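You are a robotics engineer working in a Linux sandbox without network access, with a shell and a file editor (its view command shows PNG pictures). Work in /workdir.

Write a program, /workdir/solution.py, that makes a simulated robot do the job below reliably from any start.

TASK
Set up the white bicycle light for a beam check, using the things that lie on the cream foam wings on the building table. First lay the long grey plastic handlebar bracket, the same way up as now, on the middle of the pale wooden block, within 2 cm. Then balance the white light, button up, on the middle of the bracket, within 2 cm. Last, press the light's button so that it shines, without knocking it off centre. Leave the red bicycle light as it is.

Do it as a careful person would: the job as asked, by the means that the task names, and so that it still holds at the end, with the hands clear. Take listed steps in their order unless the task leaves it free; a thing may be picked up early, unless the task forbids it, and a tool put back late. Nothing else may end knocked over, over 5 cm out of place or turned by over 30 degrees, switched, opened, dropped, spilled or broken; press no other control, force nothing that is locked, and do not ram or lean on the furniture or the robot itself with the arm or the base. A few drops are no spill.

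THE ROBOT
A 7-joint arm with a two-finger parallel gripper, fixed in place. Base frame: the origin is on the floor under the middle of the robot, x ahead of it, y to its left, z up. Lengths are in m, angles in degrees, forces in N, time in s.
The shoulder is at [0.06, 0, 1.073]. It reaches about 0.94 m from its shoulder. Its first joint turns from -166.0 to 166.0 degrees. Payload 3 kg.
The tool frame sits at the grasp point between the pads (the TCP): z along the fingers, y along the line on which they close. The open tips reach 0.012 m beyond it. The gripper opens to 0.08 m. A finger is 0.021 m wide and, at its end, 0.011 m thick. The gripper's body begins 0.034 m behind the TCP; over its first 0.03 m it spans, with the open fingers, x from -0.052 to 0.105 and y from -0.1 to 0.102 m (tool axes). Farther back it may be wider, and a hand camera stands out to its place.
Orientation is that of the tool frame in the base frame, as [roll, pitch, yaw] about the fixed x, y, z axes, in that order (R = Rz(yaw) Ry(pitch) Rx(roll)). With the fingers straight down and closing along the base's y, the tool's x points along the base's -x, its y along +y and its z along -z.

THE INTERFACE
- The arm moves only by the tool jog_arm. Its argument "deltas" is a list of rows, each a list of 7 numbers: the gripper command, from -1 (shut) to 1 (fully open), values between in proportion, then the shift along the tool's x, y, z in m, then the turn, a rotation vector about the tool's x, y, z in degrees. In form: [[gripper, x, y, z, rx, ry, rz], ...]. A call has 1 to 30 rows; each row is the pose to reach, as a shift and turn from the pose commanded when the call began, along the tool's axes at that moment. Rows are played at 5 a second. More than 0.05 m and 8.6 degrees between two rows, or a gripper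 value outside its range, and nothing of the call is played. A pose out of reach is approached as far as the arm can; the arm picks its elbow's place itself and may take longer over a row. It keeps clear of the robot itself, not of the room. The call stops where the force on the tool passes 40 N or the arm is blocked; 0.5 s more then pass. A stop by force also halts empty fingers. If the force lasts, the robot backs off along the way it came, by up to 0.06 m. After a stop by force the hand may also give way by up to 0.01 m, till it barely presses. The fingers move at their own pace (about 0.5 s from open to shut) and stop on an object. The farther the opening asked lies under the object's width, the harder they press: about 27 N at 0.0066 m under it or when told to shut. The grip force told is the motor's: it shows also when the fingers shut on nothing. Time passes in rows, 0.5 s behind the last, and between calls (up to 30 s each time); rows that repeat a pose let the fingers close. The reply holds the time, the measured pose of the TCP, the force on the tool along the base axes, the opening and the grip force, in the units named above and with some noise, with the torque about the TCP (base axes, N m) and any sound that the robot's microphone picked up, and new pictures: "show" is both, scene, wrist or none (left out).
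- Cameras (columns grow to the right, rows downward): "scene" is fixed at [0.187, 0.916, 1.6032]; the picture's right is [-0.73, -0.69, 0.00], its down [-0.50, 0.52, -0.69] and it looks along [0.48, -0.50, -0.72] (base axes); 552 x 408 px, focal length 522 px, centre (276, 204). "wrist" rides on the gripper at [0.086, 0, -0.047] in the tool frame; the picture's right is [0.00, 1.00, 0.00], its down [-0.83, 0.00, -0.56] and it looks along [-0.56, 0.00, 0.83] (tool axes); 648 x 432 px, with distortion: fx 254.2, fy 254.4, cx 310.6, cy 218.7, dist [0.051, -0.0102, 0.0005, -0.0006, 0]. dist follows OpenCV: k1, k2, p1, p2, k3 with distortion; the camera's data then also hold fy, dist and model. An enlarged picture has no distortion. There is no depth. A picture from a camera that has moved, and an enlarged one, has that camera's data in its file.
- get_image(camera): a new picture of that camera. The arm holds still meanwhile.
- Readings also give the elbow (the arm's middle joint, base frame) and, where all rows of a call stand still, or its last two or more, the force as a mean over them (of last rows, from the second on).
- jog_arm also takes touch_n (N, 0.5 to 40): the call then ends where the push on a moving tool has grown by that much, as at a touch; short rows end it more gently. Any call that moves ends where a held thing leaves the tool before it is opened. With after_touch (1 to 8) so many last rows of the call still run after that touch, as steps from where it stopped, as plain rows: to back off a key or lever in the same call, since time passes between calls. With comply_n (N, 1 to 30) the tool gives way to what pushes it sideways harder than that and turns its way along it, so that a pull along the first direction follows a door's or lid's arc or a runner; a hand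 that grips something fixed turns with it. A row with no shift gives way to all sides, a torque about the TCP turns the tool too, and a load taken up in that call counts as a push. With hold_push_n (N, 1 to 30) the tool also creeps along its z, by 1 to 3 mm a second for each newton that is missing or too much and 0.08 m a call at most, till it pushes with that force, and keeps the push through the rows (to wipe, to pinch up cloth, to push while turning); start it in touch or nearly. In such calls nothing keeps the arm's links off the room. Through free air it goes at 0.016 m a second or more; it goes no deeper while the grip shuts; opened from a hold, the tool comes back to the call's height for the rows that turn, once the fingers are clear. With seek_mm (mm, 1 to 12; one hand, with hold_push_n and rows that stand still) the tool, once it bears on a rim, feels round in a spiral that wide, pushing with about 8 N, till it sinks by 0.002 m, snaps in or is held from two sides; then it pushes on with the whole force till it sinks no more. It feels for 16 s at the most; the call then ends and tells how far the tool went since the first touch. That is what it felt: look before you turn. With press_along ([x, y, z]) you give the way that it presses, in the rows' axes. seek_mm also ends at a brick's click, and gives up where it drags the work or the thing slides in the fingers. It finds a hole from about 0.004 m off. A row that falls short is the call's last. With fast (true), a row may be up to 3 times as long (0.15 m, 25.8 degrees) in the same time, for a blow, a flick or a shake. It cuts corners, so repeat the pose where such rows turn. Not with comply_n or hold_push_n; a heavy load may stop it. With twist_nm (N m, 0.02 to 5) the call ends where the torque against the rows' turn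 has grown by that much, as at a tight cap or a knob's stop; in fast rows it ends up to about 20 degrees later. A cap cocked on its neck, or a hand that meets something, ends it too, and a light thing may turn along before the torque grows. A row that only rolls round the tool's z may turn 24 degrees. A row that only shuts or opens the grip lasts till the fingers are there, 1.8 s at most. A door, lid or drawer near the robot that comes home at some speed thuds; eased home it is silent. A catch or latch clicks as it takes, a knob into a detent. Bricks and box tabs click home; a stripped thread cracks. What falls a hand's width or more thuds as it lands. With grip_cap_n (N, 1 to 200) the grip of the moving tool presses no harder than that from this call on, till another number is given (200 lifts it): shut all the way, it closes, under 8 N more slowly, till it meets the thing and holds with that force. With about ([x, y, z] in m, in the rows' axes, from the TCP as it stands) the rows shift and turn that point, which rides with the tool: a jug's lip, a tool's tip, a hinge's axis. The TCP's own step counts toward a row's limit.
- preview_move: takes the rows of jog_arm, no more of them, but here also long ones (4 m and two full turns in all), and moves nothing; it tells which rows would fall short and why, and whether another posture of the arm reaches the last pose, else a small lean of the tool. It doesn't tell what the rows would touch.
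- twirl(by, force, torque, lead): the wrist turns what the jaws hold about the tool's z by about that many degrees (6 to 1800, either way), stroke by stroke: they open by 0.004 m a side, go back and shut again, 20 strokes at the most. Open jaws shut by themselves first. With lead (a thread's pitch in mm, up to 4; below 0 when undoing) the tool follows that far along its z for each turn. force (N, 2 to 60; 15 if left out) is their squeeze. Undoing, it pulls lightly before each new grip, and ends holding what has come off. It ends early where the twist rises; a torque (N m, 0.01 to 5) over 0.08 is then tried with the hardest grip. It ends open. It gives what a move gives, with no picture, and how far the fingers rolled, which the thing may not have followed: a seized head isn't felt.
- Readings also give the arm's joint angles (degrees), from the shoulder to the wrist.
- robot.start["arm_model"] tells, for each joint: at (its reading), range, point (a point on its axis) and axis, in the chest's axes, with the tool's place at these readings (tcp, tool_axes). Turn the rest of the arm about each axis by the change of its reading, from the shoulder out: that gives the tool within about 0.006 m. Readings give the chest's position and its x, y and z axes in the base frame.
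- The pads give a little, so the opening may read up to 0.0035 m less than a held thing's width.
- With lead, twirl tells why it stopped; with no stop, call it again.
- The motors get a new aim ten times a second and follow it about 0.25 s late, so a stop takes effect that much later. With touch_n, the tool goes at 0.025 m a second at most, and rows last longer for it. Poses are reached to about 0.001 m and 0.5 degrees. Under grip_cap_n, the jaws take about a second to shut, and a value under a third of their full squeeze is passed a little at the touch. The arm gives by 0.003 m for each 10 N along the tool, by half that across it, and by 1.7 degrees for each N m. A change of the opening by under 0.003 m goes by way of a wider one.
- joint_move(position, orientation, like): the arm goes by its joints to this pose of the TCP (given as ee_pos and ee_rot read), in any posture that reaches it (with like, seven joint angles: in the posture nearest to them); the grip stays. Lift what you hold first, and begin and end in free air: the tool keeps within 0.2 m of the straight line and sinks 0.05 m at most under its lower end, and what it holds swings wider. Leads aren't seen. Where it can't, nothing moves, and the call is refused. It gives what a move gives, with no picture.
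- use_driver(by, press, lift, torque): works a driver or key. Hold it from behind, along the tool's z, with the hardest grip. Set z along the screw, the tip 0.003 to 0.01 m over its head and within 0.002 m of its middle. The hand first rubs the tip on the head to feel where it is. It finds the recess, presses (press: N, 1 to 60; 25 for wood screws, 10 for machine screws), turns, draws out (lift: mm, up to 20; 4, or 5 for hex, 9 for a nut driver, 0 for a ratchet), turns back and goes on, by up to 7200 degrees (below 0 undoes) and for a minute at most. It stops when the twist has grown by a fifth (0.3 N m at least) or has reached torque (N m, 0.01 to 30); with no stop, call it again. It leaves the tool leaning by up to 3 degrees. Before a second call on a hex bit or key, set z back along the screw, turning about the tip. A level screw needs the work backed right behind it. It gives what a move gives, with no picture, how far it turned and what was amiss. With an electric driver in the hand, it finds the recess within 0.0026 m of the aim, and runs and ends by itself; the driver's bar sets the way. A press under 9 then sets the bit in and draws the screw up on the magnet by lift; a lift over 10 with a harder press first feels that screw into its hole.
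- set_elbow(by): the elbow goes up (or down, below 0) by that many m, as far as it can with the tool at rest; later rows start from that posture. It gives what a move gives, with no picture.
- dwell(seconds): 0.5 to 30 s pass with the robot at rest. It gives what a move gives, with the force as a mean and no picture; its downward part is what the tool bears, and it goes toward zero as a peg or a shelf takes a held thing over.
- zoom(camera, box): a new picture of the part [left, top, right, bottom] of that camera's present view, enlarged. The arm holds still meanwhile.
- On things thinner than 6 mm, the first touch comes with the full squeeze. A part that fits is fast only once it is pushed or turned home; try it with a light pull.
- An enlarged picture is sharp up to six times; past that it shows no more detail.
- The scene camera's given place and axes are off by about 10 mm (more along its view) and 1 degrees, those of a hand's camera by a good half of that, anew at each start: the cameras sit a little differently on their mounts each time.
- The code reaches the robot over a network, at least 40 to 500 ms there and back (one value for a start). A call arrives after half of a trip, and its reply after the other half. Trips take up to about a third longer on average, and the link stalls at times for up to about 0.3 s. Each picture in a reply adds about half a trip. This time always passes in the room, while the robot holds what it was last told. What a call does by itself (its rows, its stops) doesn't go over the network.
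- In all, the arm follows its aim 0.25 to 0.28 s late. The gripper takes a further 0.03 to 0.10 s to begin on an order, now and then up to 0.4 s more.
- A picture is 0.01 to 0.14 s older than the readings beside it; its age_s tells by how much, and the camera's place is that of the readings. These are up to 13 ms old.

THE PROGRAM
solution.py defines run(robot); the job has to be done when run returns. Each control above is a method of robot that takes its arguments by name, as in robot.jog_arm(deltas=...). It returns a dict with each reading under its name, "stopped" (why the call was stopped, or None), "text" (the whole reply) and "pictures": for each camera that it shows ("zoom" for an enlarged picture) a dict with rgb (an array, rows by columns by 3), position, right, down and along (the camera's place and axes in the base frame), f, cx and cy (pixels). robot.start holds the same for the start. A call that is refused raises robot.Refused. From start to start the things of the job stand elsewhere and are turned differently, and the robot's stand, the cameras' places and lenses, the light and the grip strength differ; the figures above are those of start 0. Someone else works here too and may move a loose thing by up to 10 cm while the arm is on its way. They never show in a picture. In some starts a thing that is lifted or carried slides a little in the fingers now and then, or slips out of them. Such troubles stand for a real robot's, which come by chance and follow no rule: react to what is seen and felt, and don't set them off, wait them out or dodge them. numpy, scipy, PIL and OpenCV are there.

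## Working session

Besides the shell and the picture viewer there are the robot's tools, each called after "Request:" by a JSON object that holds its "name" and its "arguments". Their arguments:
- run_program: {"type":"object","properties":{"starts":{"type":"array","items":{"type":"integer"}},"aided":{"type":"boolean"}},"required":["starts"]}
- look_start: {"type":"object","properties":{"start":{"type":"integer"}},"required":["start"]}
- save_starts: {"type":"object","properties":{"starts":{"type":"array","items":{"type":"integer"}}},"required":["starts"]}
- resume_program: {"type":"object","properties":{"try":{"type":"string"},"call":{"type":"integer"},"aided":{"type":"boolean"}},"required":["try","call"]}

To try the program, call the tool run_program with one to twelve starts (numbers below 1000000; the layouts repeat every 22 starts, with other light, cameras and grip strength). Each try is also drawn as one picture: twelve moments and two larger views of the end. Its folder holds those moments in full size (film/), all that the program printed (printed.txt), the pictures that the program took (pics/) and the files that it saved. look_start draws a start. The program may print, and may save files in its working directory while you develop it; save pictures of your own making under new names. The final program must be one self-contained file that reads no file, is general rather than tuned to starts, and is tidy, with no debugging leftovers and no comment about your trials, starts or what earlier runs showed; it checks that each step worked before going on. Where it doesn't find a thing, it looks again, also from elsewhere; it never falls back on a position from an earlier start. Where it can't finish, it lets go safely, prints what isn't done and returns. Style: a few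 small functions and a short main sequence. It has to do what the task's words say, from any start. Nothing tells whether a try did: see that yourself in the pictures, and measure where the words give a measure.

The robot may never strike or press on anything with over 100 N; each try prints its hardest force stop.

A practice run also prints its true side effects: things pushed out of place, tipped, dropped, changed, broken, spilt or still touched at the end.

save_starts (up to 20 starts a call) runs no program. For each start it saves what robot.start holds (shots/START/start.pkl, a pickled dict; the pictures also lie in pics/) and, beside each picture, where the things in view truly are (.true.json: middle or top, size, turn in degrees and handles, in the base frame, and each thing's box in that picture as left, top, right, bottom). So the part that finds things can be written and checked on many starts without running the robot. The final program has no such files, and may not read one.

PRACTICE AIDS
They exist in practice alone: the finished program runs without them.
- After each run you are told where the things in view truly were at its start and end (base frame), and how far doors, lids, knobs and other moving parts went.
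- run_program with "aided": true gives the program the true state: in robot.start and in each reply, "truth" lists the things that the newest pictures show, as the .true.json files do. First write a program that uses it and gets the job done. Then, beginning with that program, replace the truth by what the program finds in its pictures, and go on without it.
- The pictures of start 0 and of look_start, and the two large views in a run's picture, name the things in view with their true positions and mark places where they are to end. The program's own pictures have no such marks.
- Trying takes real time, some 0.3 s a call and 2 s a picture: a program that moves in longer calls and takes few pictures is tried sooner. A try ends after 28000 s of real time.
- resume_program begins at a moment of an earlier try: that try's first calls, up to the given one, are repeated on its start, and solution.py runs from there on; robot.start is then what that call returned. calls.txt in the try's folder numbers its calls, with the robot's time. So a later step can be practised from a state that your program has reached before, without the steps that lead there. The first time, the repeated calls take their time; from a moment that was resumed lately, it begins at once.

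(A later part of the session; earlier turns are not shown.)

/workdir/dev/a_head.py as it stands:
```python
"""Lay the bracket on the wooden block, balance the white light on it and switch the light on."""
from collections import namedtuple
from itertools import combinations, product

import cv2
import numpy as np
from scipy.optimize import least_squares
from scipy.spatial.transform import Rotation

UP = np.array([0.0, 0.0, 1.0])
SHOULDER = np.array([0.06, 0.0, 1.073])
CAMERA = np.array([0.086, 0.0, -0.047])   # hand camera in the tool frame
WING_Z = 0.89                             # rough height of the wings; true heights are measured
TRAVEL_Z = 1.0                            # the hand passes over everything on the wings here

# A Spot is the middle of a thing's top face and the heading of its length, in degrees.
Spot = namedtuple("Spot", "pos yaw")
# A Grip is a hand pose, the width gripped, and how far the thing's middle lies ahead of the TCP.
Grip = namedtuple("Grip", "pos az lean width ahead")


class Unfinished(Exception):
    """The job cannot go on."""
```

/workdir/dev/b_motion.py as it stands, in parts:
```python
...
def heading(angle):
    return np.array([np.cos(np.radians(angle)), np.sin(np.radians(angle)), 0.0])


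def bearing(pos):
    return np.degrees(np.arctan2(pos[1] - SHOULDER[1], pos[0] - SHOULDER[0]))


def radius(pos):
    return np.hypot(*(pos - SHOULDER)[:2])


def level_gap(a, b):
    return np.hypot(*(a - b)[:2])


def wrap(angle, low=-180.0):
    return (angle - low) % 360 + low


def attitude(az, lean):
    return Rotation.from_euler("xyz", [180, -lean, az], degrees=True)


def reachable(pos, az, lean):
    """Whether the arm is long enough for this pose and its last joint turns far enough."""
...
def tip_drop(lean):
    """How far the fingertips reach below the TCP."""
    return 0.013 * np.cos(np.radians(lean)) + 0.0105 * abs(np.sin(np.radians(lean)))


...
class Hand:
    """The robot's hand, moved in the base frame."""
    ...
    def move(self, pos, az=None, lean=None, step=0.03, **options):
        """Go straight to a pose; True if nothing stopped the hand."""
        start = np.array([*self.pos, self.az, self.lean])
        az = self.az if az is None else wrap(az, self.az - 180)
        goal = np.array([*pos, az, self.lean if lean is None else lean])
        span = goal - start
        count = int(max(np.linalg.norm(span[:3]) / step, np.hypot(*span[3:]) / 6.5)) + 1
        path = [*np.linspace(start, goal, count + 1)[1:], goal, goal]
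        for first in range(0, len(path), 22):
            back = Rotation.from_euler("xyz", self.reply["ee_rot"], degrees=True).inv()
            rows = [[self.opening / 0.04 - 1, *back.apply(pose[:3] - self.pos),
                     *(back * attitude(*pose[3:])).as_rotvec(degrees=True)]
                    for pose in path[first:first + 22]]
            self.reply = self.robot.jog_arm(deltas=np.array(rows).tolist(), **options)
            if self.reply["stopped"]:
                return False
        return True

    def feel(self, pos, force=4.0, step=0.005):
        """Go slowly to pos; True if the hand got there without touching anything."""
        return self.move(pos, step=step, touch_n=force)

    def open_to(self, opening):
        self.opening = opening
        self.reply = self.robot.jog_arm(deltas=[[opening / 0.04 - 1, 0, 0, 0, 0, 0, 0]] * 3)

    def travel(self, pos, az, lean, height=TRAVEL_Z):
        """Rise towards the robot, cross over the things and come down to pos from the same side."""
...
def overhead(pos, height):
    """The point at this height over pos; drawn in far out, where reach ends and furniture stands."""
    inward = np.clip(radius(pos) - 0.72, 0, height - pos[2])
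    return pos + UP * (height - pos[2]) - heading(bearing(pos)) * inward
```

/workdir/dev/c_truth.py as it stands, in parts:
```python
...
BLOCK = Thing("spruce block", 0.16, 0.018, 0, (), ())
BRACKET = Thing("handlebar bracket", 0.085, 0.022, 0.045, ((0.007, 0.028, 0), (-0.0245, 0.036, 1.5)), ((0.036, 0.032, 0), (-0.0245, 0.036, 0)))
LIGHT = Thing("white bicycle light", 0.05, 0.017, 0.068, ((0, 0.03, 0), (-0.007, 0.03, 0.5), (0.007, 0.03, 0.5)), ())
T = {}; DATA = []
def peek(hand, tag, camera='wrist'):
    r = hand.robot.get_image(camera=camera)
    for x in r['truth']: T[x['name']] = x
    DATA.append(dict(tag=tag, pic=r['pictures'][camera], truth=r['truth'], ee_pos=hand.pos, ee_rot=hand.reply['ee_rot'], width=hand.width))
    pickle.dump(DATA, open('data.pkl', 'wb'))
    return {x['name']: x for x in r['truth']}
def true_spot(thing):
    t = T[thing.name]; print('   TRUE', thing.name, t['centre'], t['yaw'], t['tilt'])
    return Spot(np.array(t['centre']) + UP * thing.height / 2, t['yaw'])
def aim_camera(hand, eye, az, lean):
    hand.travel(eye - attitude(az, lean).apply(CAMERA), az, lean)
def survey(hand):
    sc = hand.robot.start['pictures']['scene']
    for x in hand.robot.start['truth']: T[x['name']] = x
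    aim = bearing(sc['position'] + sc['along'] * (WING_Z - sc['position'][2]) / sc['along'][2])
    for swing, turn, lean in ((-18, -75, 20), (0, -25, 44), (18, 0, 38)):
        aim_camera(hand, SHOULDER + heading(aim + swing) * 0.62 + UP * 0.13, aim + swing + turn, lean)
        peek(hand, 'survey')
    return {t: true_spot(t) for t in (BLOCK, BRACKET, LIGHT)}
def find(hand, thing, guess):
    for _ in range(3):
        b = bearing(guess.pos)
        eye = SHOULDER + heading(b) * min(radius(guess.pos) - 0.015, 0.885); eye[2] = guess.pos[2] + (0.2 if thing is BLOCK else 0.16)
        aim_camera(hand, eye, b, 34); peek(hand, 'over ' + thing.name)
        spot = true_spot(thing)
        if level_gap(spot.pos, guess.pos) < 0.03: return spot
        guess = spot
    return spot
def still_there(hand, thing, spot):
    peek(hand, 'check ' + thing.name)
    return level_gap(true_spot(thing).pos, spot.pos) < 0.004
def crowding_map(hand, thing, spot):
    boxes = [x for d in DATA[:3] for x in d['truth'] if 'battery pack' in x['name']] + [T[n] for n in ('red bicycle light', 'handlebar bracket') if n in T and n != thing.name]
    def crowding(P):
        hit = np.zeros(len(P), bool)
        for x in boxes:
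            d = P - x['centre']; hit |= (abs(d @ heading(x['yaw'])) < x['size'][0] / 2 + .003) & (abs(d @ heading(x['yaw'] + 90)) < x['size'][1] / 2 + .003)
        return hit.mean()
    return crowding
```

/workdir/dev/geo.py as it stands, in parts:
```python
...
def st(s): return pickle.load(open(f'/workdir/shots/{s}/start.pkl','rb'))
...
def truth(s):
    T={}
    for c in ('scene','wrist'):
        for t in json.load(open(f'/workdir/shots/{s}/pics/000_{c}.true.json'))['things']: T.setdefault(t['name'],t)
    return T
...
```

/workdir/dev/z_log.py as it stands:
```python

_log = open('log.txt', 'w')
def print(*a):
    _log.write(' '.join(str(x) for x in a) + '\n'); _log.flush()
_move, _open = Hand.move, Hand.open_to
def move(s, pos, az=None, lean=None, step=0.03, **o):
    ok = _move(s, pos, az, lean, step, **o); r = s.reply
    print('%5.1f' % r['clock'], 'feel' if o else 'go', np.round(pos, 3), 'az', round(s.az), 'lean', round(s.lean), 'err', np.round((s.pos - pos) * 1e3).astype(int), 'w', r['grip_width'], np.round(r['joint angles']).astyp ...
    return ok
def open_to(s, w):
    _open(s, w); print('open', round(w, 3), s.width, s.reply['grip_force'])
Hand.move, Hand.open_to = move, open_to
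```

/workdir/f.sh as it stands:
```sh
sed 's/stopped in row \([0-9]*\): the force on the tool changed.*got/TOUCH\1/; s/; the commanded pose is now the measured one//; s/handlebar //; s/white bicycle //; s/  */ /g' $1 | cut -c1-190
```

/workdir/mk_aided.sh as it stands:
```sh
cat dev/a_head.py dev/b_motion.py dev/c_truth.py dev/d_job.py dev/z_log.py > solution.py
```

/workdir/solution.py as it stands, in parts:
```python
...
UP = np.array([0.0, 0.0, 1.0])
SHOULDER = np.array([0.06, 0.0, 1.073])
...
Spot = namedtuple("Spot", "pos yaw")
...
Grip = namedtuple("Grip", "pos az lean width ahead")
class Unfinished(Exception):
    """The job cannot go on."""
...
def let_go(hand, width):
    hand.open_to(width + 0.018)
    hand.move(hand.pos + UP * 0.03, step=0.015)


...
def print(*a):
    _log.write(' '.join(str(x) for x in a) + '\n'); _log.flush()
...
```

View /workdir/runs/010_start12/film.png

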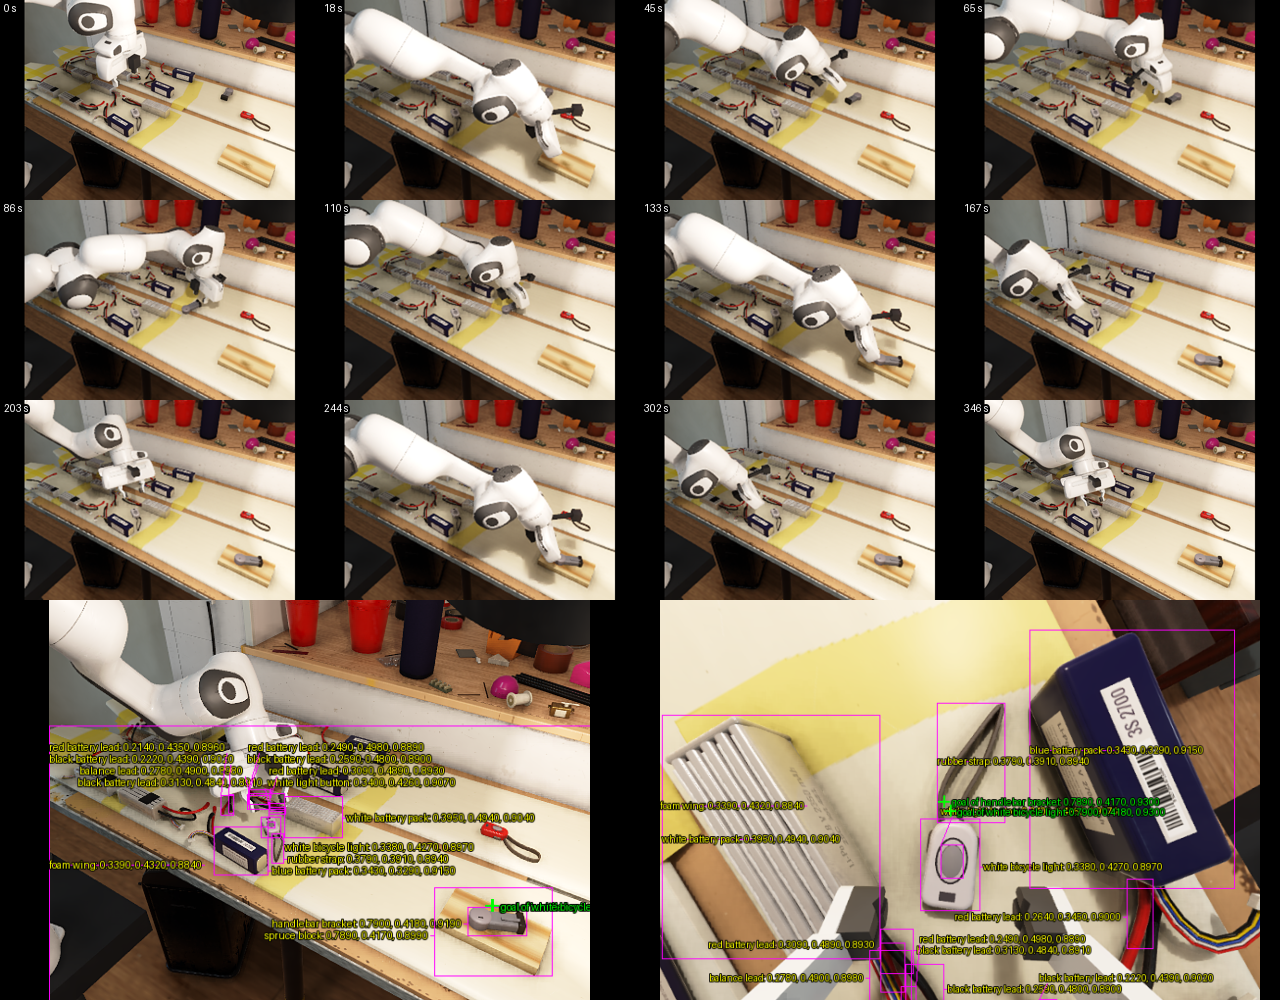

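```bash
cd /workdir && python3 - <<'E'
import re
s=open('dev/b_motion.py').read()
s=s.replace('''        for first in range(0, len(path), 22):
            back = Rotation.from_euler("xyz", self.reply["ee_rot"], degrees=True).inv()
            rows = [[self.opening / 0.04 - 1, *back.apply(pose[:3] - self.pos),
                     *(back * attitude(*pose[3:])).as_rotvec(degrees=True)]
                    for pose in path[first:first + 22]]
            self.reply = self.robot.jog_arm(deltas=np.array(rows).tolist(), **options)
            if self.reply["stopped"]:
                return False
        return True
''','''        for first in range(0, len(path), 30):
            back = Rotation.from_euler("xyz", self.reply["ee_rot"], degrees=True).inv()
            part = path[first:first + 30]
            rows = [[self.opening / 0.04 - 1, *back.apply(pose[:3] - self.pos),
                     *(back * attitude(*pose[3:])).as_rotvec(degrees=True)] for pose in part]
            self.reply = self.robot.jog_arm(deltas=np.array(rows).tolist(), **options)
            if self.reply["stopped"] or np.linalg.norm(self.pos - part[-1][:3]) > 0.012:
                return False
        return True
''')
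open('dev/b_motion.py','w').write(s)

s=open('dev/c_truth.py').read()
s=s.replace('''        eye = SHOULDER + heading(b) * min(radius(guess.pos) - 0.015, 0.885); eye[2] = guess.pos[2] + (0.2 if thing is BLOCK else 0.16)
        aim_camera(hand, eye, b, 34); peek(hand, 'over ' + thing.name)
        spot = true_spot(thing)
        if level_gap(spot.pos, guess.pos) < 0.03: return spot
''','''        eye = SHOULDER + heading(b) * np.clip(radius(guess.pos) - 0.015, 0.5, 0.885); eye[2] = guess.pos[2] + (0.2 if thing is BLOCK else 0.165)
        aim_camera(hand, eye, b, 34); peek(hand, 'over ' + thing.name)
        spot = true_spot(thing)
        if level_gap(spot.pos, guess.pos) < 0.03:
            hand.move(hand.pos - heading(b + 90) * 0.06); peek(hand, 'side ' + thing.name)
            return spot
''')
s=s.replace("if 'battery pack' in x['name']]","if 'blue battery pack' in x['name']]")
s=s.replace("    pickle.dump(DATA, open('data.pkl', 'wb'))\n","    pickle.dump(DATA[-1], open('data.pkl', 'ab'))\n")
open('dev/c_truth.py','w').write(s)
E
cat > dev/d_job.py <<'E'

# ---------------------------------------------------------------- handling

def least_lean(pos, az):
    """The smallest lean at which the hand reaches pos and the air over it, or None."""
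    leans = sorted(range(-16, 41, 2), key=abs)
    return next((lean for lean in leans if reachable(pos, az, lean)
                 and reachable(pos + UP * 0.03, az, lean)), None)


def hand_outline(grip):
    """Level points under the fingers, and under the low parts of the hand's body."""
    ahead, side, sine = heading(grip.az), heading(grip.az + 90), np.sin(np.radians(grip.lean))
    fingers = [(x, s * (grip.width / 2 + y))
               for x, y, s in product((-0.01, 0, 0.01), (0.012, 0.022), (-1, 1))]
    body = list(product(np.array([-0.03, 0, 0.03]) - 0.04 * sine,
                        (-0.1, -0.08, -0.06, -0.04, 0.04, 0.06, 0.08, 0.1)))
    body += product((-0.055, -0.07) if grip.lean >= 0 else (0.1, 0.12), (-0.015, 0, 0.015))
    return [grip.pos + np.array(points) @ [ahead, side] for points in (fingers, body)]


def plan_grip(thing, spot, places, liked_lean, crowding, failed):
    """The best grip in reach, or None: clear of other things, square on, leaning as liked,
    and unlike the grips that failed."""
    ranked = []
    for (along, width, cost), turn, skew, lean in product(
            places, (0, 180), (0, -7, 7, -14, 14, -20, 20), range(-15, 40, 5)):
        pos = spot.pos + heading(spot.yaw) * along + UP * (tip_drop(lean) + 0.002 - thing.height)
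        az = spot.yaw + turn + skew
        if not (reachable(pos, az, lean) and reachable(pos + UP * 0.03, az, lean)):
            continue
        grip = Grip(pos, az, lean, width, along if turn else -along)
        fingers, body = hand_outline(grip)
        overreach = max(0, radius(pos + attitude(az, lean).apply([0.11, 0, -0.065])) - 0.88)
        cost += 8 * crowding(fingers) + (1 + abs(lean) / 4) * min(1, 10 * crowding(body))
        cost += (skew / 16) ** 2 + max(0, liked_lean - lean) / 8 + abs(lean) / 40 + 30 * overreach
        for old in failed:
            if level_gap(old.pos, pos) < 0.025:
                cost += abs(lean) / 8 + 2 * (abs(wrap(az - old.az)) < 10 and abs(lean - old.lean) < 8)
        ranked.append((cost, grip))
    return min(ranked, key=lambda entry: entry[0])[1] if ranked else None


def take(hand, thing, spot, grip):
    """Close the fingers on the thing; False if it has moved, is out of reach or is not held."""
    hand.open_to(grip.width + 0.022)
    hand.travel(overhead(grip.pos, grip.pos[2] + 0.05), grip.az, grip.lean)
    if not still_there(hand, thing, spot):
        return False
    if hand.feel(grip.pos + UP * 0.028, step=0.02):
        hand.feel(grip.pos)
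    if np.linalg.norm(hand.pos - grip.pos) < 0.006:
        hand.open_to(0)
        if abs(hand.width - grip.width) < 0.005:
            return True
    let_go(hand, grip.width)
    return False


def let_go(hand, width):
    """Let the thing settle between barely open fingers, then open them and rise."""
    if hand.opening < width:
        hand.open_to(width + 0.004)
    hand.open_to(width + 0.022)
    hand.move(hand.pos + UP * 0.03, step=0.015)


def lower(hand, pos, slack):
    """Lower the held thing until it rests, with the TCP no more than slack over pos."""
    for force in (2.5, 3.5, 5.0):
        touched = not hand.feel(pos - UP * 0.008, force, step=0.004)
        if hand.width < 0.01 or not touched:
            return False
        if hand.pos[2] < pos[2] + slack:
            return True
    return False


def plan_release(grip, target, headings):
    """Hand pose that puts the held thing's middle on target, leaning as nearly as it was gripped."""
    poses = []
    for az, lean in product(headings, range(-15, 41)):
        pos = target - heading(az) * grip.ahead + UP * (tip_drop(grip.lean) + 0.002)
        if reachable(pos, az, lean) and reachable(pos + UP * 0.06, az, lean):
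            poses.append((abs(lean - grip.lean) + abs(wrap(az - bearing(pos))) / 100, pos, az, lean))
    if not poses:
        raise Unfinished("the place for it is out of reach")
    return min(poses, key=lambda entry: entry[0])[1:]


def put(hand, thing, grip, base, base_spot):
    """Carry the held thing to the middle of base and set it down; False if it was lost."""
    for _ in range(4):
        headings = [base_spot.yaw, base_spot.yaw + 180] if base is BRACKET else [bearing(base_spot.pos) - 5]
        pos, az, lean = plan_release(grip, base_spot.pos, headings)
        if not hand.travel(pos + UP * thing.hang, az, lean, pos[2] + thing.hang) and hand.width < 0.01:
            return False
        if still_there(hand, base, base_spot):
            tilt = np.radians(abs(lean - grip.lean))
            if lower(hand, pos, 0.008 + thing.length / 2 * np.sin(tilt)):
                peek(hand, 'down')
                let_go(hand, grip.width)
                return True
        if hand.width < 0.01:
            return False
        base_spot = find(hand, base, base_spot)
    raise Unfinished(f"the {thing.name} could not be set down on the {base.name}")


def draw_in(hand, grip):
    """Pull a thing that is held by its end away from the edge of reach, and let it go."""
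    start = hand.pos
    hand.move(start + UP * 0.006 - heading(bearing(start)) * 0.055, step=0.012)
    hand.feel(hand.pos - UP * 0.012, 2.5, step=0.003)
    let_go(hand, grip.width)


def stack(hand, thing, base, known):
    """Put the thing on the middle of base and see that it lies there."""
    failed = []
    for attempt in range(8):
        if not failed:
            known[base] = base_spot = find(hand, base, known.get(base))
        known[thing] = spot = find(hand, thing, known.get(thing))
        gap, rise = level_gap(spot.pos, base_spot.pos), spot.pos[2] - base_spot.pos[2]
        if gap < (0.008 if attempt < 4 else 0.016) and abs(rise - thing.height) < 0.008:
            return
        crowding = crowding_map(hand, thing, spot)
        liked = least_lean(base_spot.pos + UP * 0.045, bearing(base_spot.pos)) or 0
        firm = plan_grip(thing, spot, thing.grips, liked, crowding, failed)
        grip = firm or plan_grip(thing, spot, thing.ends, 0, crowding, failed)
        print('GRIP', grip, 'liked', liked)
        if not grip:
            raise Unfinished(f"the {thing.name} is out of reach")
        if not take(hand, thing, spot, grip):
            failed.append(grip)
        elif not firm:
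            draw_in(hand, grip)
        elif put(hand, thing, grip, base, base_spot):
            known[thing], failed = Spot(base_spot.pos + UP * thing.height, 0), []
    raise Unfinished(f"the {thing.name} does not lie on the middle of the {base.name}")


def press(hand, spot):
    button = spot.pos + heading(spot.yaw) * 0.003 + UP * 0.002
    poses = []
    for turn in (180, 0):
        az = spot.yaw + turn
        lean = least_lean(button + UP * 0.016, az)
        if lean is not None:
            poses.append((abs(lean) + turn * -0.05, az, lean))
    _, az, lean = min(poses)
    a = np.radians(lean)
    pos = button + UP * tip_drop(lean) - heading(az) * (0.012 * np.sin(a) - 0.009 * np.cos(a) * np.clip(lean / 8, -1, 1))
    hand.open_to(0)
    hand.travel(pos + UP * 0.04, az, lean)
    peek(hand, 'before')
    hand.move(pos + UP * 0.01)
    hand.feel(pos - UP * 0.006, 5, step=0.002)
    print('CLICK', 'click' in hand.reply['text'])
    hand.move(pos + UP * 0.04)
    peek(hand, 'after')


def run(robot):
    hand = Hand(robot)
    try:
        known = survey(hand)
        stack(hand, BRACKET, BLOCK, known)
        stack(hand, LIGHT, BRACKET, known)
        press(hand, known[LIGHT])
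        hand.open_to(0.08)
        find(hand, LIGHT, known[LIGHT])
    except Unfinished as reason:
        print('NOT DONE', reason)
E
sh mk_aided.sh; python3 -c "import ast;ast.parse(open('solution.py').read())"
cat > g.sh <<'E'
sh f.sh $1 | grep -v '^open 0\.' | grep -E 'TRUE|GRIP|CLICK|NOT|open 0 |feel|stop|Refus' | sed 's/stopped in row [0-9]*: the force on the tool chan.*/TOUCH/; s/Grip(pos=array//' | awk '!(/TRUE/ && seen[$0]++)' | cut -c1-130
E
```

```text
(no output)
```

Request:
{"name": "run_program", "arguments": {"starts": [12], "aided": true}}

```text
start 12: the program ran to its end; ended at 262 s after 175 calls; force stops 0; side effects: none; picture: runs/011_start12/film.png
truly, at the start (base frame, m): handlebar bracket middle [0.602, 0.751, 0.897], turned -90.0 degrees; spruce block middle [0.789, 0.417, 0.899], turned 179.0 degrees; white bicycle light middle [0.338, 0.427, 0.897], turned -37.0 degrees; white light button middle [0.34, 0.426, 0.907], slid to -0.0 (shut 0.0, open 0.001); blue battery pack middle [0.343, 0.329, 0.915], turned -96.0 degrees; rubber strap middle [0.379, 0.391, 0.894], turned to 0.2 degrees (shut -85.0, open 85.0); balance lead middle [0.252, 0.324, 0.911], turned to -0.1 degrees (shut -80.0, open 80.0); foam wing middle [0.339, 0.432, 0.884], turned -90.0 degrees; red battery lead middle [0.264, 0.345, 0.9], turned to -0.5 degrees (shut -70.0, open 70.0); black battery lead middle [0.267, 0.331, 0.898], turned to -0.3 degrees (shut -70.0, open 70.0); white battery pack middle [0.394, 0.489, 0.904], turned -88.0 degrees; red battery lead middle [0.199, 0.364, 0.925], turned to -0.0 degrees (shut -80.0, open 80.0); black battery lead middle [0.229, 0.366, 0.902], turned to 0.0 degrees (shut -80.0, open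 80.0); black battery lead middle [0.313, 0.479, 0.892], turned to -0.4 degrees (shut -70.0, open 70.0); red battery lead middle [0.309, 0.484, 0.893], turned to -0.6 degrees (shut -70.0, open 70.0); balance lead middle [0.277, 0.485, 0.9], turned to -0.9 degrees (shut -80.0, open 80.0)
truly, at the end (base frame, m): handlebar bracket middle [0.79, 0.418, 0.919], turned -155.0 degrees; spruce block middle [0.789, 0.417, 0.899], turned 179.0 degrees; white bicycle light middle [0.789, 0.42, 0.937], turned 24.0 degrees; white light button middle [0.791, 0.422, 0.947], slid to -0.0 (shut 0.0, open 0.001); rubber strap middle [0.84, 0.438, 0.931], turned to 6.4 degrees (shut -85.0, open 85.0); rubber strap middle [0.778, 0.631, 0.896], turned to 0.2 degrees (shut -85.0, open 85.0); red light button middle [0.725, 0.65, 0.91], slid to -0.0 (shut 0.0, open 0.001); red bicycle light middle [0.722, 0.65, 0.9], turned 0.0 degrees; foam wing middle [0.339, 0.432, 0.884], turned -90.0 degrees; white battery pack middle [0.396, 0.492, 0.904], turned -88.0 degrees; blue battery pack middle [0.343, 0.329, 0.915], turned -96.0 degrees
truly, parts that move: white light button slides from 0 (shut) to 1 (open) mm: -0 at the start, -0 to 0.8 on the way, -0 at the end; rubber strap turns from -85 (shut) to 85 (open) degrees: 0.2 at the start, 0.2 to 45.3 on the way, 45.3 at the end; balance lead turns from -80 (shut) to 80 (open) degrees: -0.1 at the start, -0.4 to -0.1 on the way, -0.4 at the end; red battery lead turns from -70 (shut) to 70 (open) degrees: -0.5 at the start, -0.6 to -0.5 on the way, -0.6 at the end; black battery lead turns from -70 (shut) to 70 (open) degrees: -0.3 at the start, -0.7 to -0.3 on the way, -0.7 at the end; red battery lead turns from -80 (shut) to 80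 (open) degrees: -0 at the start, -0 to -0 on the way, -0 at the end; black battery lead turns from -80 (shut) to 80 (open) degrees: 0 at the start, 0 to 0 on the way, 0 at the end; black battery lead turns from -70 (shut) to 70 (open) degrees: -0.4 at the start, -0.4 to -0.4 on the way, -0.4 at the end
```

```bash
cd /workdir && sh g.sh runs/011_start12/log.txt
```

```text
 TRUE spruce block [0.789, 0.417, 0.899] 179.0 3
 TRUE bracket [0.602, 0.751, 0.897] -90.0 3
 TRUE light [0.338, 0.427, 0.897] -37.0 3
GRIP ([0.602 , 0.715 , 0.90467153]), az=70.0, lean=35, width=0.032, ahead=0.036) liked 14
 36.9 feel [0.602 0.715 0.933] az 70 lean 35 err [1 1 0] w 0.054 [ 43 21 42 -200] 
 39.2 feel [0.602 0.715 0.905] az 70 lean 35 err [-1 1 0] w 0.0541 [ 43 21 43 -200] 
open 0 0.031 30.0
 44.3 feel [0.568 0.672 0.899] az 70 lean 35 err [0 0 8] w 0.031 [ 35 24 75 -196] TOUCH
 TRUE bracket [0.577, 0.711, 0.899] -103.0 3
GRIP ([0.57542534, 0.70417941, 0.90667153]), az=70.0, lean=35, width=0.028, ahead=0.007) liked 14
 74.6 feel [0.575 0.704 0.935] az 70 lean 35 err [0 0 0] w 0.05 [ 40 22 62 -197] 
 76.9 feel [0.575 0.704 0.907] az 70 lean 35 err [-1 1 0] w 0.05 [ 40 21 61 -197] 
open 0 0.0273 29.5
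 86.7 feel [0.783 0.414 0.919] az 25 lean 35 err [ 1 0 15] w 0.0272 [ 29 1 80 -167] TOUCH
 TRUE bracket [0.79, 0.418, 0.919] -155.0 3
GRIP ([0.338 , 0.427 , 0.90577464]), az=-44.0, lean=15, width=0.03, ahead=0) liked 16
126.0 feel [0.338 0.427 0.934] az -44 lean 15 err [0 0 0] w 0.0521 [ 60 1 131 -61] 
127.6 feel [0.338 0.427 0.906] az -44 lean 15 err [-1 0 17] w 0.0521 [ 59 1 132 -61] TOUCH
GRIP ([0.338 , 0.427 , 0.9035]), az=-37.0, lean=0, width=0.03, ahead=0) liked 16
149.5 feel [0.338 0.427 0.932] az -37 lean 0 err [-1 0 0] w 0.0523 [ 58 -1 135 -86] 
151.0 feel [0.338 0.427 0.904] az -37 lean 0 err [ 0 1 16] w 0.0521 [ 58 -1 135 -86] TOUCH
GRIP ([0.338 , 0.427 , 0.9035]), az=143.0, lean=0, width=0.03, ahead=0) liked 16
176.4 feel [0.338 0.427 0.932] az 143 lean 0 err [1 0 0] w 0.0522 [ 51 6 134 95] 
178.1 feel [0.338 0.427 0.904] az 143 lean 0 err [ 1 2 16] w 0.052 [ 51 6 135 95] TOUCH
GRIP ([0.338 , 0.427 , 0.9035]), az=-51.0, lean=0, width=0.03, ahead=0) liked 16
204.1 feel [0.338 0.427 0.932] az -51 lean 0 err [ 1 1 -1] w 0.0523 [ 56 0 134 -72] 
206.4 feel [0.338 0.427 0.904] az -51 lean 0 err [0 1 1] w 0.0523 [ 56 1 135 -72] 
open 0 0.0291 29.7
219.2 feel [0.79 0.418 0.937] az 25 lean 15 err [-1 0 14] w 0.0288 [ 29 2 51 -174] TOUCH
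 TRUE light [0.79, 0.419, 0.937] 24.0 4
open 0 0.0 23.2
249.1 feel [0.798 0.422 0.957] az -156 lean -16 err [-1 1 5] w 0.0 [31 -1 44 6] TOUCH
CLICK True
 TRUE light [0.789, 0.42, 0.937] 24.0 4
```

View /workdir/runs/011_start12/film.png

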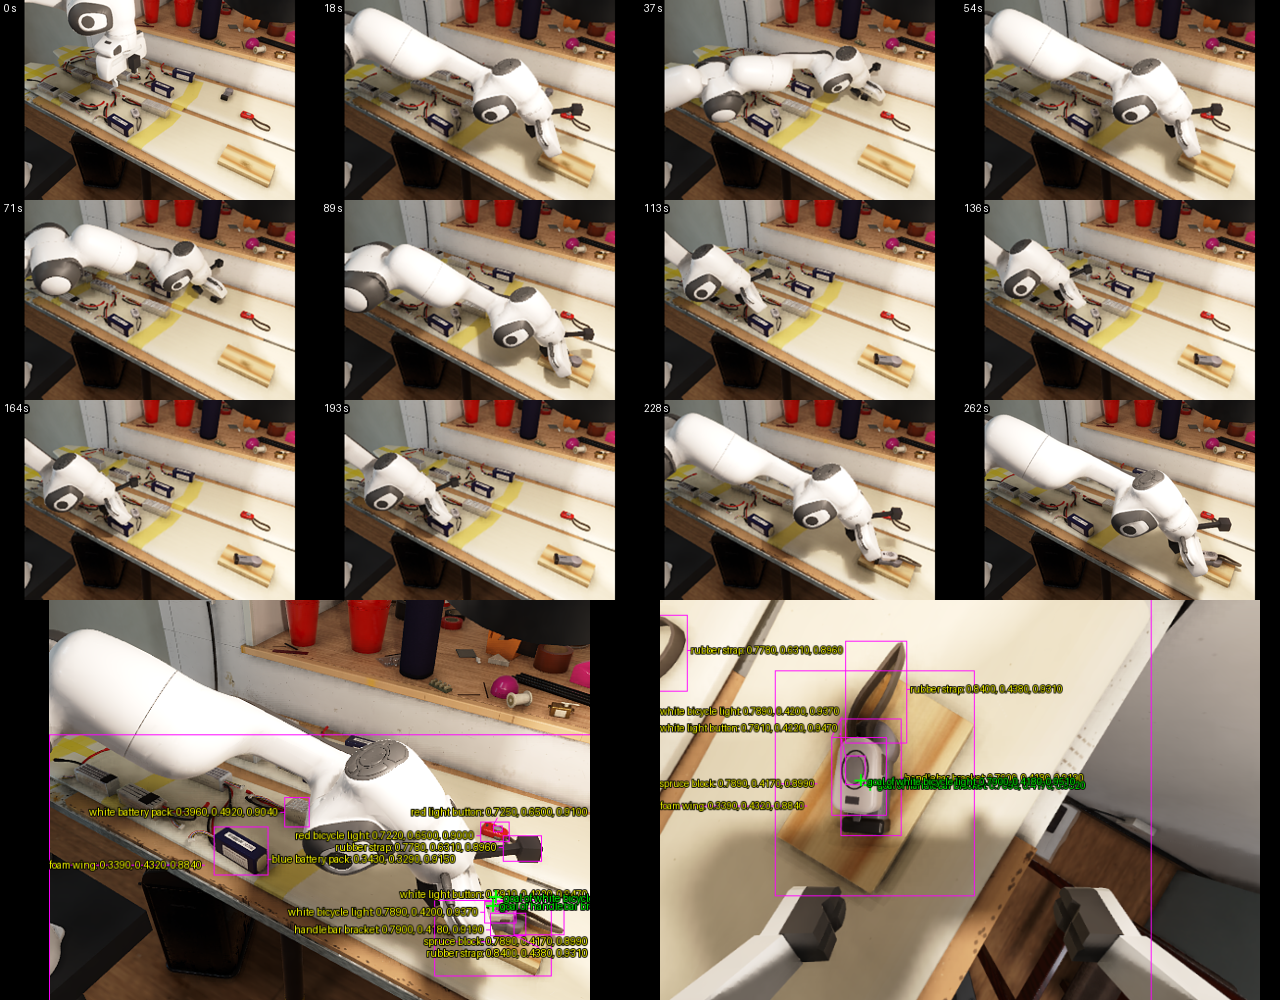

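```bash
cd /workdir && ls runs/011_start12; grep -n "stopped" runs/011_start12/calls.txt | cut -c1-420 | head -8; head -c 600 runs/011_start12/calls.txt; python3 - <<'E'
import json
for t in json.load(open('/workdir/shots/12/pics/000_scene.true.json'))['things']:
    if 'pack' in t['name']: print(t)
E
```

```text
calls.txt
data.pkl
film
film.png
log.txt
pics
printed.txt
solution.py
1 1.2 s jog_arm
2 5.5 s joint_move
3 6.7 s jog_arm
4 6.9 s get_image
5 9.2 s joint_move
6 10.4 s jog_arm
7 10.6 s get_image
8 13.3 s joint_move
9 14.6 s jog_arm
10 14.8 s get_image
11 18.0 s joint_move
12 20.0 s jog_arm
13 20.2 s get_image
14 22.0 s jog_arm
15 22.1 s get_image
16 24.1 s joint_move
17 25.4 s jog_arm
18 25.6 s get_image
19 27.2 s jog_arm
20 27.3 s get_image
21 29.0 s jog_arm
22 30.3 s jog_arm
23 31.6 s joint_move
24 33.3 s jog_arm
25 33.5 s get_image
26 36.9 s jog_arm
27 39.2 s jog_arm
28 40.7 s jog_arm
29 42.8 s jog_arm
30 44.3 s jog_arm
31 45.6 s jog_arm
32 47.1 s jog_arm
33 4{'name': 'blue battery pack', 'centre': [0.343, 0.329, 0.915], 'size': [0.037, 0.106, 0.042], 'yaw': -96.0, 'tilt': 3, 'foot_top_z': [0.893, 0.937], 'box': [168, 231, 223, 280]}
{'name': 'white battery pack', 'centre': [0.394, 0.489, 0.904], 'size': [0.039, 0.116, 0.037], 'yaw': -88.0, 'tilt': 3, 'foot_top_z': [0.885, 0.924], 'box': [239, 201, 298, 243]}
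```

```bash
cd /workdir && cat > dev/e5.py <<'E'
def run(robot):
    hand = Hand(robot)
    b = [t for t in robot.start['truth'] if t['name']=='blue battery pack' and t['size'][1]==0.106][0]
    print(b)
    c = np.array(b['centre'])
    for w, off, lean in ((0.0, 0.09, 0), (0.0, 0.06, 0), (0.0, 0.045, 0), (0.052, 0.09, 0), (0.052, 0.07, 0), (0.052, 0.06, 0), (0.052, 0.09, 15), (0.052, 0.09, 30)):
        hand.open_to(w)
        p = np.array([c[0], c[1] + off, 0.96])
        hand.travel(p, 0, lean, 0.96)
        f0, t0 = np.array(hand.reply['wrist_force']), np.array(hand.reply['wrist_torque'])
        hand.feel(p - UP * 0.06, 4)
        f, t = np.array(hand.reply['wrist_force']) - f0, np.array(hand.reply['wrist_torque']) - t0
        print('RES', w, off, lean, hand.pos, f.round(1), t.round(2), (np.cross(f, t) / (f @ f)).round(3))
        hand.move(p)
E
cat dev/a_head.py dev/b_motion.py dev/z_log.py dev/e5.py > solution.py
```

```text
(no output)
```

Request:
{"name": "run_program", "arguments": {"starts": [0], "aided": true}}

```text
start 0: the program ran to its end; ended at 67 s after 40 calls; force stops 0; side effects: none; picture: runs/012_start0/film.png
truly, at the start (base frame, m): handlebar bracket middle [0.54, 0.775, 0.896], turned -90.0 degrees; spruce block middle [0.689, 0.386, 0.901], turned 4.0 degrees; white bicycle light middle [0.496, 0.501, 0.894], turned -121.0 degrees; white light button middle [0.495, 0.499, 0.904], slid to -0.0 (shut 0.0, open 0.001); blue battery pack middle [0.293, 0.329, 0.915], turned -96.0 degrees; foam wing middle [0.289, 0.432, 0.884], turned -90.0 degrees; balance lead middle [0.202, 0.324, 0.911], turned to -0.1 degrees (shut -80.0, open 80.0); red battery lead middle [0.214, 0.345, 0.9], turned to -0.5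 degrees (shut -70.0, open 70.0); black battery lead middle [0.217, 0.331, 0.898], turned to -0.3 degrees (shut -70.0, open 70.0); white battery pack middle [0.344, 0.49, 0.904], turned -88.0 degrees; red battery lead middle [0.149, 0.364, 0.925], turned to -0.0 degrees (shut -80.0, open 80.0); black battery lead middle [0.179, 0.366, 0.902], turned to 0.0 degrees (shut -80.0, open 80.0); black battery lead middle [0.263, 0.479, 0.892], turned to -0.4 degrees (shut -70.0, open 70.0); red battery lead middle [0.259, 0.484, 0.893], turned to -0.6 degrees (shut -70.0, open 70.0); balance lead middle [0.227, 0.485, 0.9], turned to -0.9 degrees (shut -80.0, open 80.0); red battery lead middle [0.169, 0.388, 0.894], turned to 0.0 degrees (shut -80.0, open 80.0)
truly, at the end (base frame, m): handlebar bracket middle [0.54, 0.775, 0.896], turned -90.0 degrees; spruce block middle [0.689, 0.386, 0.901], turned 4.0 degrees; white bicycle light middle [0.496, 0.501, 0.894], turned -121.0 degrees; white light button middle [0.495, 0.499, 0.904], slid to -0.0 (shut 0.0, open 0.001); black battery lead middle [0.263, 0.479, 0.892], turned to -0.5 degrees (shut -70.0, open 70.0); foam wing middle [0.289, 0.432, 0.884], turned -90.0 degrees; blue battery pack middle [0.293, 0.329, 0.915], turned -96.0 degrees; white battery pack middle [0.344, 0.49, 0.904], turned -88.0 degrees; balance lead middle [0.227, 0.485, 0.9], turned to -1.4 degrees (shut -80.0, open 80.0); black battery lead middle [0.208, 0.475, 0.89], turned to 0.0 degrees (shut -80.0, open 80.0); red battery lead middle [0.214, 0.345, 0.9], turned to -0.6 degrees (shut -70.0, open 70.0); black battery lead middle [0.217, 0.331, 0.898], turned to -0.7 degrees (shut -70.0, open 70.0); black battery lead middle [0.172, 0.439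, 0.902], turned to 0.0 degrees (shut -80.0, open 80.0); black battery lead middle [0.179, 0.366, 0.901], turned to -0.0 degrees (shut -80.0, open 80.0); red battery lead middle [0.198, 0.493, 0.889], turned to 0.0 degrees (shut -80.0, open 80.0); balance lead middle [0.202, 0.324, 0.911], turned to -0.4 degrees (shut -80.0, open 80.0)
truly, parts that move: white light button slides from 0 (shut) to 1 (open) mm: -0 at the start, -0 to -0 on the way, -0 at the end; balance lead turns from -80 (shut) to 80 (open) degrees: -0.1 at the start, -0.4 to -0.1 on the way, -0.4 at the end; red battery lead turns from -70 (shut) to 70 (open) degrees: -0.5 at the start, -0.6 to -0.3 on the way, -0.6 at the end; black battery lead turns from -70 (shut) to 70 (open) degrees: -0.3 at the start, -0.7 to -0.3 on the way, -0.7 at the end; red battery lead turns from -80 (shut) to 80 (open) degrees: -0 at the start, -0 to -0 on the way, -0 at the end; black battery lead turns from -80 (shut) to 80 (open) degrees: 0 at the start, 0 to 0 on the way, -0 at the end; black battery lead turns from -70 (shut) to 70 (open) degrees: -0.4 at the start, -0.5 to -0.4 on the way, -0.5 at the end; red battery lead turns from -70 (shut) to 70 (open) degrees: -0.6 at the start, -1 to -0.6 on the way, -1 at the end
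```

```bash
cd /workdir && grep -E "RES|name" runs/012_start0/log.txt; sh mk_aided.sh
```

```text
{'name': 'blue battery pack', 'centre': [0.293, 0.329, 0.915], 'size': [0.037, 0.106, 0.042], 'yaw': -96.0, 'tilt': 3, 'foot_top_z': [0.893, 0.937]}
RES 0.0 0.09 0 [0.2926 0.4202 0.9088] [-0.5  1.3  1. ] [0.   0.05 0.  ] [-0.017  0.    -0.009]
RES 0.0 0.06 0 [0.2946 0.39   0.9121] [ 0.  -0.1  2.1] [-0.11  0.04  0.  ] [-0.019 -0.052 -0.002]
RES 0.0 0.045 0 [0.294  0.3733 0.9127] [ 0.3 -0.2  0.7] [-0.05 -0.01  0.01] [ 0.008 -0.061 -0.021]
RES 0.052 0.09 0 [0.2925 0.4173 0.9096] [-1.3 -0.7  2.3] [-0.11 -0.01 -0.03] [ 0.006 -0.039 -0.009]
RES 0.052 0.07 0 [0.2937 0.399  0.912 ] [-0.9 -0.5 -0.4] [-0.05  0.    0.  ] [ 0.     0.016 -0.02 ]
RES 0.052 0.06 0 [0.2937 0.3885 0.9311] [-0.2  0.1  1. ] [-0.02  0.01 -0.01] [-0.01  -0.021  0.   ]
RES 0.052 0.09 15 [0.2928 0.4189 0.9127] [-1.2  0.6 -0.1] [-0.05  0.   -0.07] [-0.023 -0.044  0.017]
RES 0.052 0.09 30 [0.2932 0.4195 0.922 ] [-0.3  1.7  2.7] [-0.11  0.08 -0.14] [-0.044 -0.033  0.016]
```

```bash
cd /workdir && python3 - <<'E'
import sys; sys.path.insert(0,'dev')
from geo import *
S=np.array([.06,0,1.073])
b=lambda p: np.degrees(np.arctan2(p[1],p[0]-.06))
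r=lambda p: np.hypot(p[1],p[0]-.06)
for s in range(22):
    x=st(s); T=truth(s); T2=truth(s+22) if s+22<40 else {}
    sc=x['pictures']['scene']; aim=b(sc['position']+sc['along']*(0.89-sc['position'][2])/sc['along'][2])
    o=[]
    for n in ('spruce block','handlebar bracket','white bicycle light'):
        t=T.get(n) or T2.get(n); o.append('%4d %.2f'%(b(t['centre']),r(t['centre'])) if t else '   ?     ')
    print(s,'ee %4d %.2f %.2f'%(b(x['ee_pos']),r(x['ee_pos']),x['ee_pos'][2]),'az',round(x['ee_rot'][2]),'aim %4d'%aim,'|',' | '.join(o))
E
```

```text
0 ee   53 0.45 1.14 az 180 aim   35 |   31 0.74 |   58 0.91 |   48 0.66
1 ee    8 0.45 1.17 az -180 aim   29 |   30 0.75 |   59 0.86 |   33 0.57
2 ee   20 0.40 1.14 az 180 aim   43 |   31 0.84 |   60 0.80 |   50 0.61
3 ee   15 0.34 1.15 az 180 aim  -18 |  -13 0.70 |    8 0.91 |   -5 0.72
4 ee   59 0.53 1.11 az -180 aim   38 |   33 0.72 |   62 0.74 |   44 0.71
5 ee   61 0.53 1.10 az -180 aim   33 |   35 0.71 |   55 0.77 |   36 0.57
6 ee   64 0.53 1.12 az -180 aim   37 |   34 0.77 |   52 0.85 |   51 0.66
7 ee    9 0.37 1.19 az 180 aim   24 |   32 0.88 |   57 0.81 |   35 0.57
8 ee   16 0.34 1.17 az 180 aim    5 |  -13 0.77 |    8 0.92 |   -7 0.66
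9 ee   91 0.45 1.17 az 180 aim   62 |   35 0.79 |   64 0.77 |   48 0.61
10 ee   48 0.44 1.11 az 180 aim   44 |   43 0.69 |   51 0.89 |   49 0.51
11 ee   52 0.45 1.13 az 180 aim   46 |   40 0.79 |   61 0.89 |   37 0.62
12 ee   50 0.47 1.12 az 180 aim   58 |   29 0.84 |   54 0.93 |   56 0.51
13 ee   75 0.37 1.19 az -180 aim   67 |   43 0.70 |   62 0.73 |   38 0.53
14 ee   45 0.49 1.19 az 180 aim   37 |   35 0.78 |   55 0.92 |   30 0.65
15 ee   51 0.45 1.14 az -180 aim   56 |   33 0.72 |   55 0.80 |   41 0.62
16 ee   48 0.51 1.16 az -180 aim   41 |   40 0.71 |   50 0.86 |   51 0.53
17 ee   42 0.49 1.12 az -180 aim   40 |   35 0.89 |   63 0.83 |   42 0.55
18 ee    7 0.41 1.10 az -180 aim   37 |   35 0.86 |   54 0.89 |   38 0.63
19 ee  -53 0.52 1.13 az 180 aim  -60 |  -65 0.87 |  -38 0.90 |  -48 0.61
20 ee   31 0.40 1.17 az -180 aim   34 |   33 0.74 |   60 0.76 |   45 0.70
21 ee   39 0.44 1.11 az -180 aim   44 |   36 0.87 |   58 0.87 |   49 0.61
```

```bash
cd /workdir && python3 - <<'E'
s=open('dev/c_truth.py').read()
s=s.replace('''            hand.move(hand.pos - heading(b + 90) * 0.06); peek(hand, 'side ' + thing.name)
''','''            top = hand.pos
            for side in (-150, 150):
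                hand.move(top + heading(b + side) * 0.06); peek(hand, 'side ' + thing.name)
''')
s=s.replace("if 'blue battery pack' in x['name']]","if 'battery pack' in x['name']]")
open('dev/c_truth.py','w').write(s)
s=open('dev/d_job.py').read()
s=s.replace("2 * (abs(wrap(az - old.az)) < 10 and abs(lean - old.lean) < 8)","2 * (abs(wrap(2 * (az - old.az))) < 20 and abs(lean - old.lean) < 18)")
s=s.replace("hand.open_to(grip.width + 0.022)","hand.open_to(grip.width + 0.018)").replace("hand.open_to(width + 0.022)","hand.open_to(width + 0.018)")
open('dev/d_job.py','w').write(s)
E
sh mk_aided.sh
```

```text
(no output)
```

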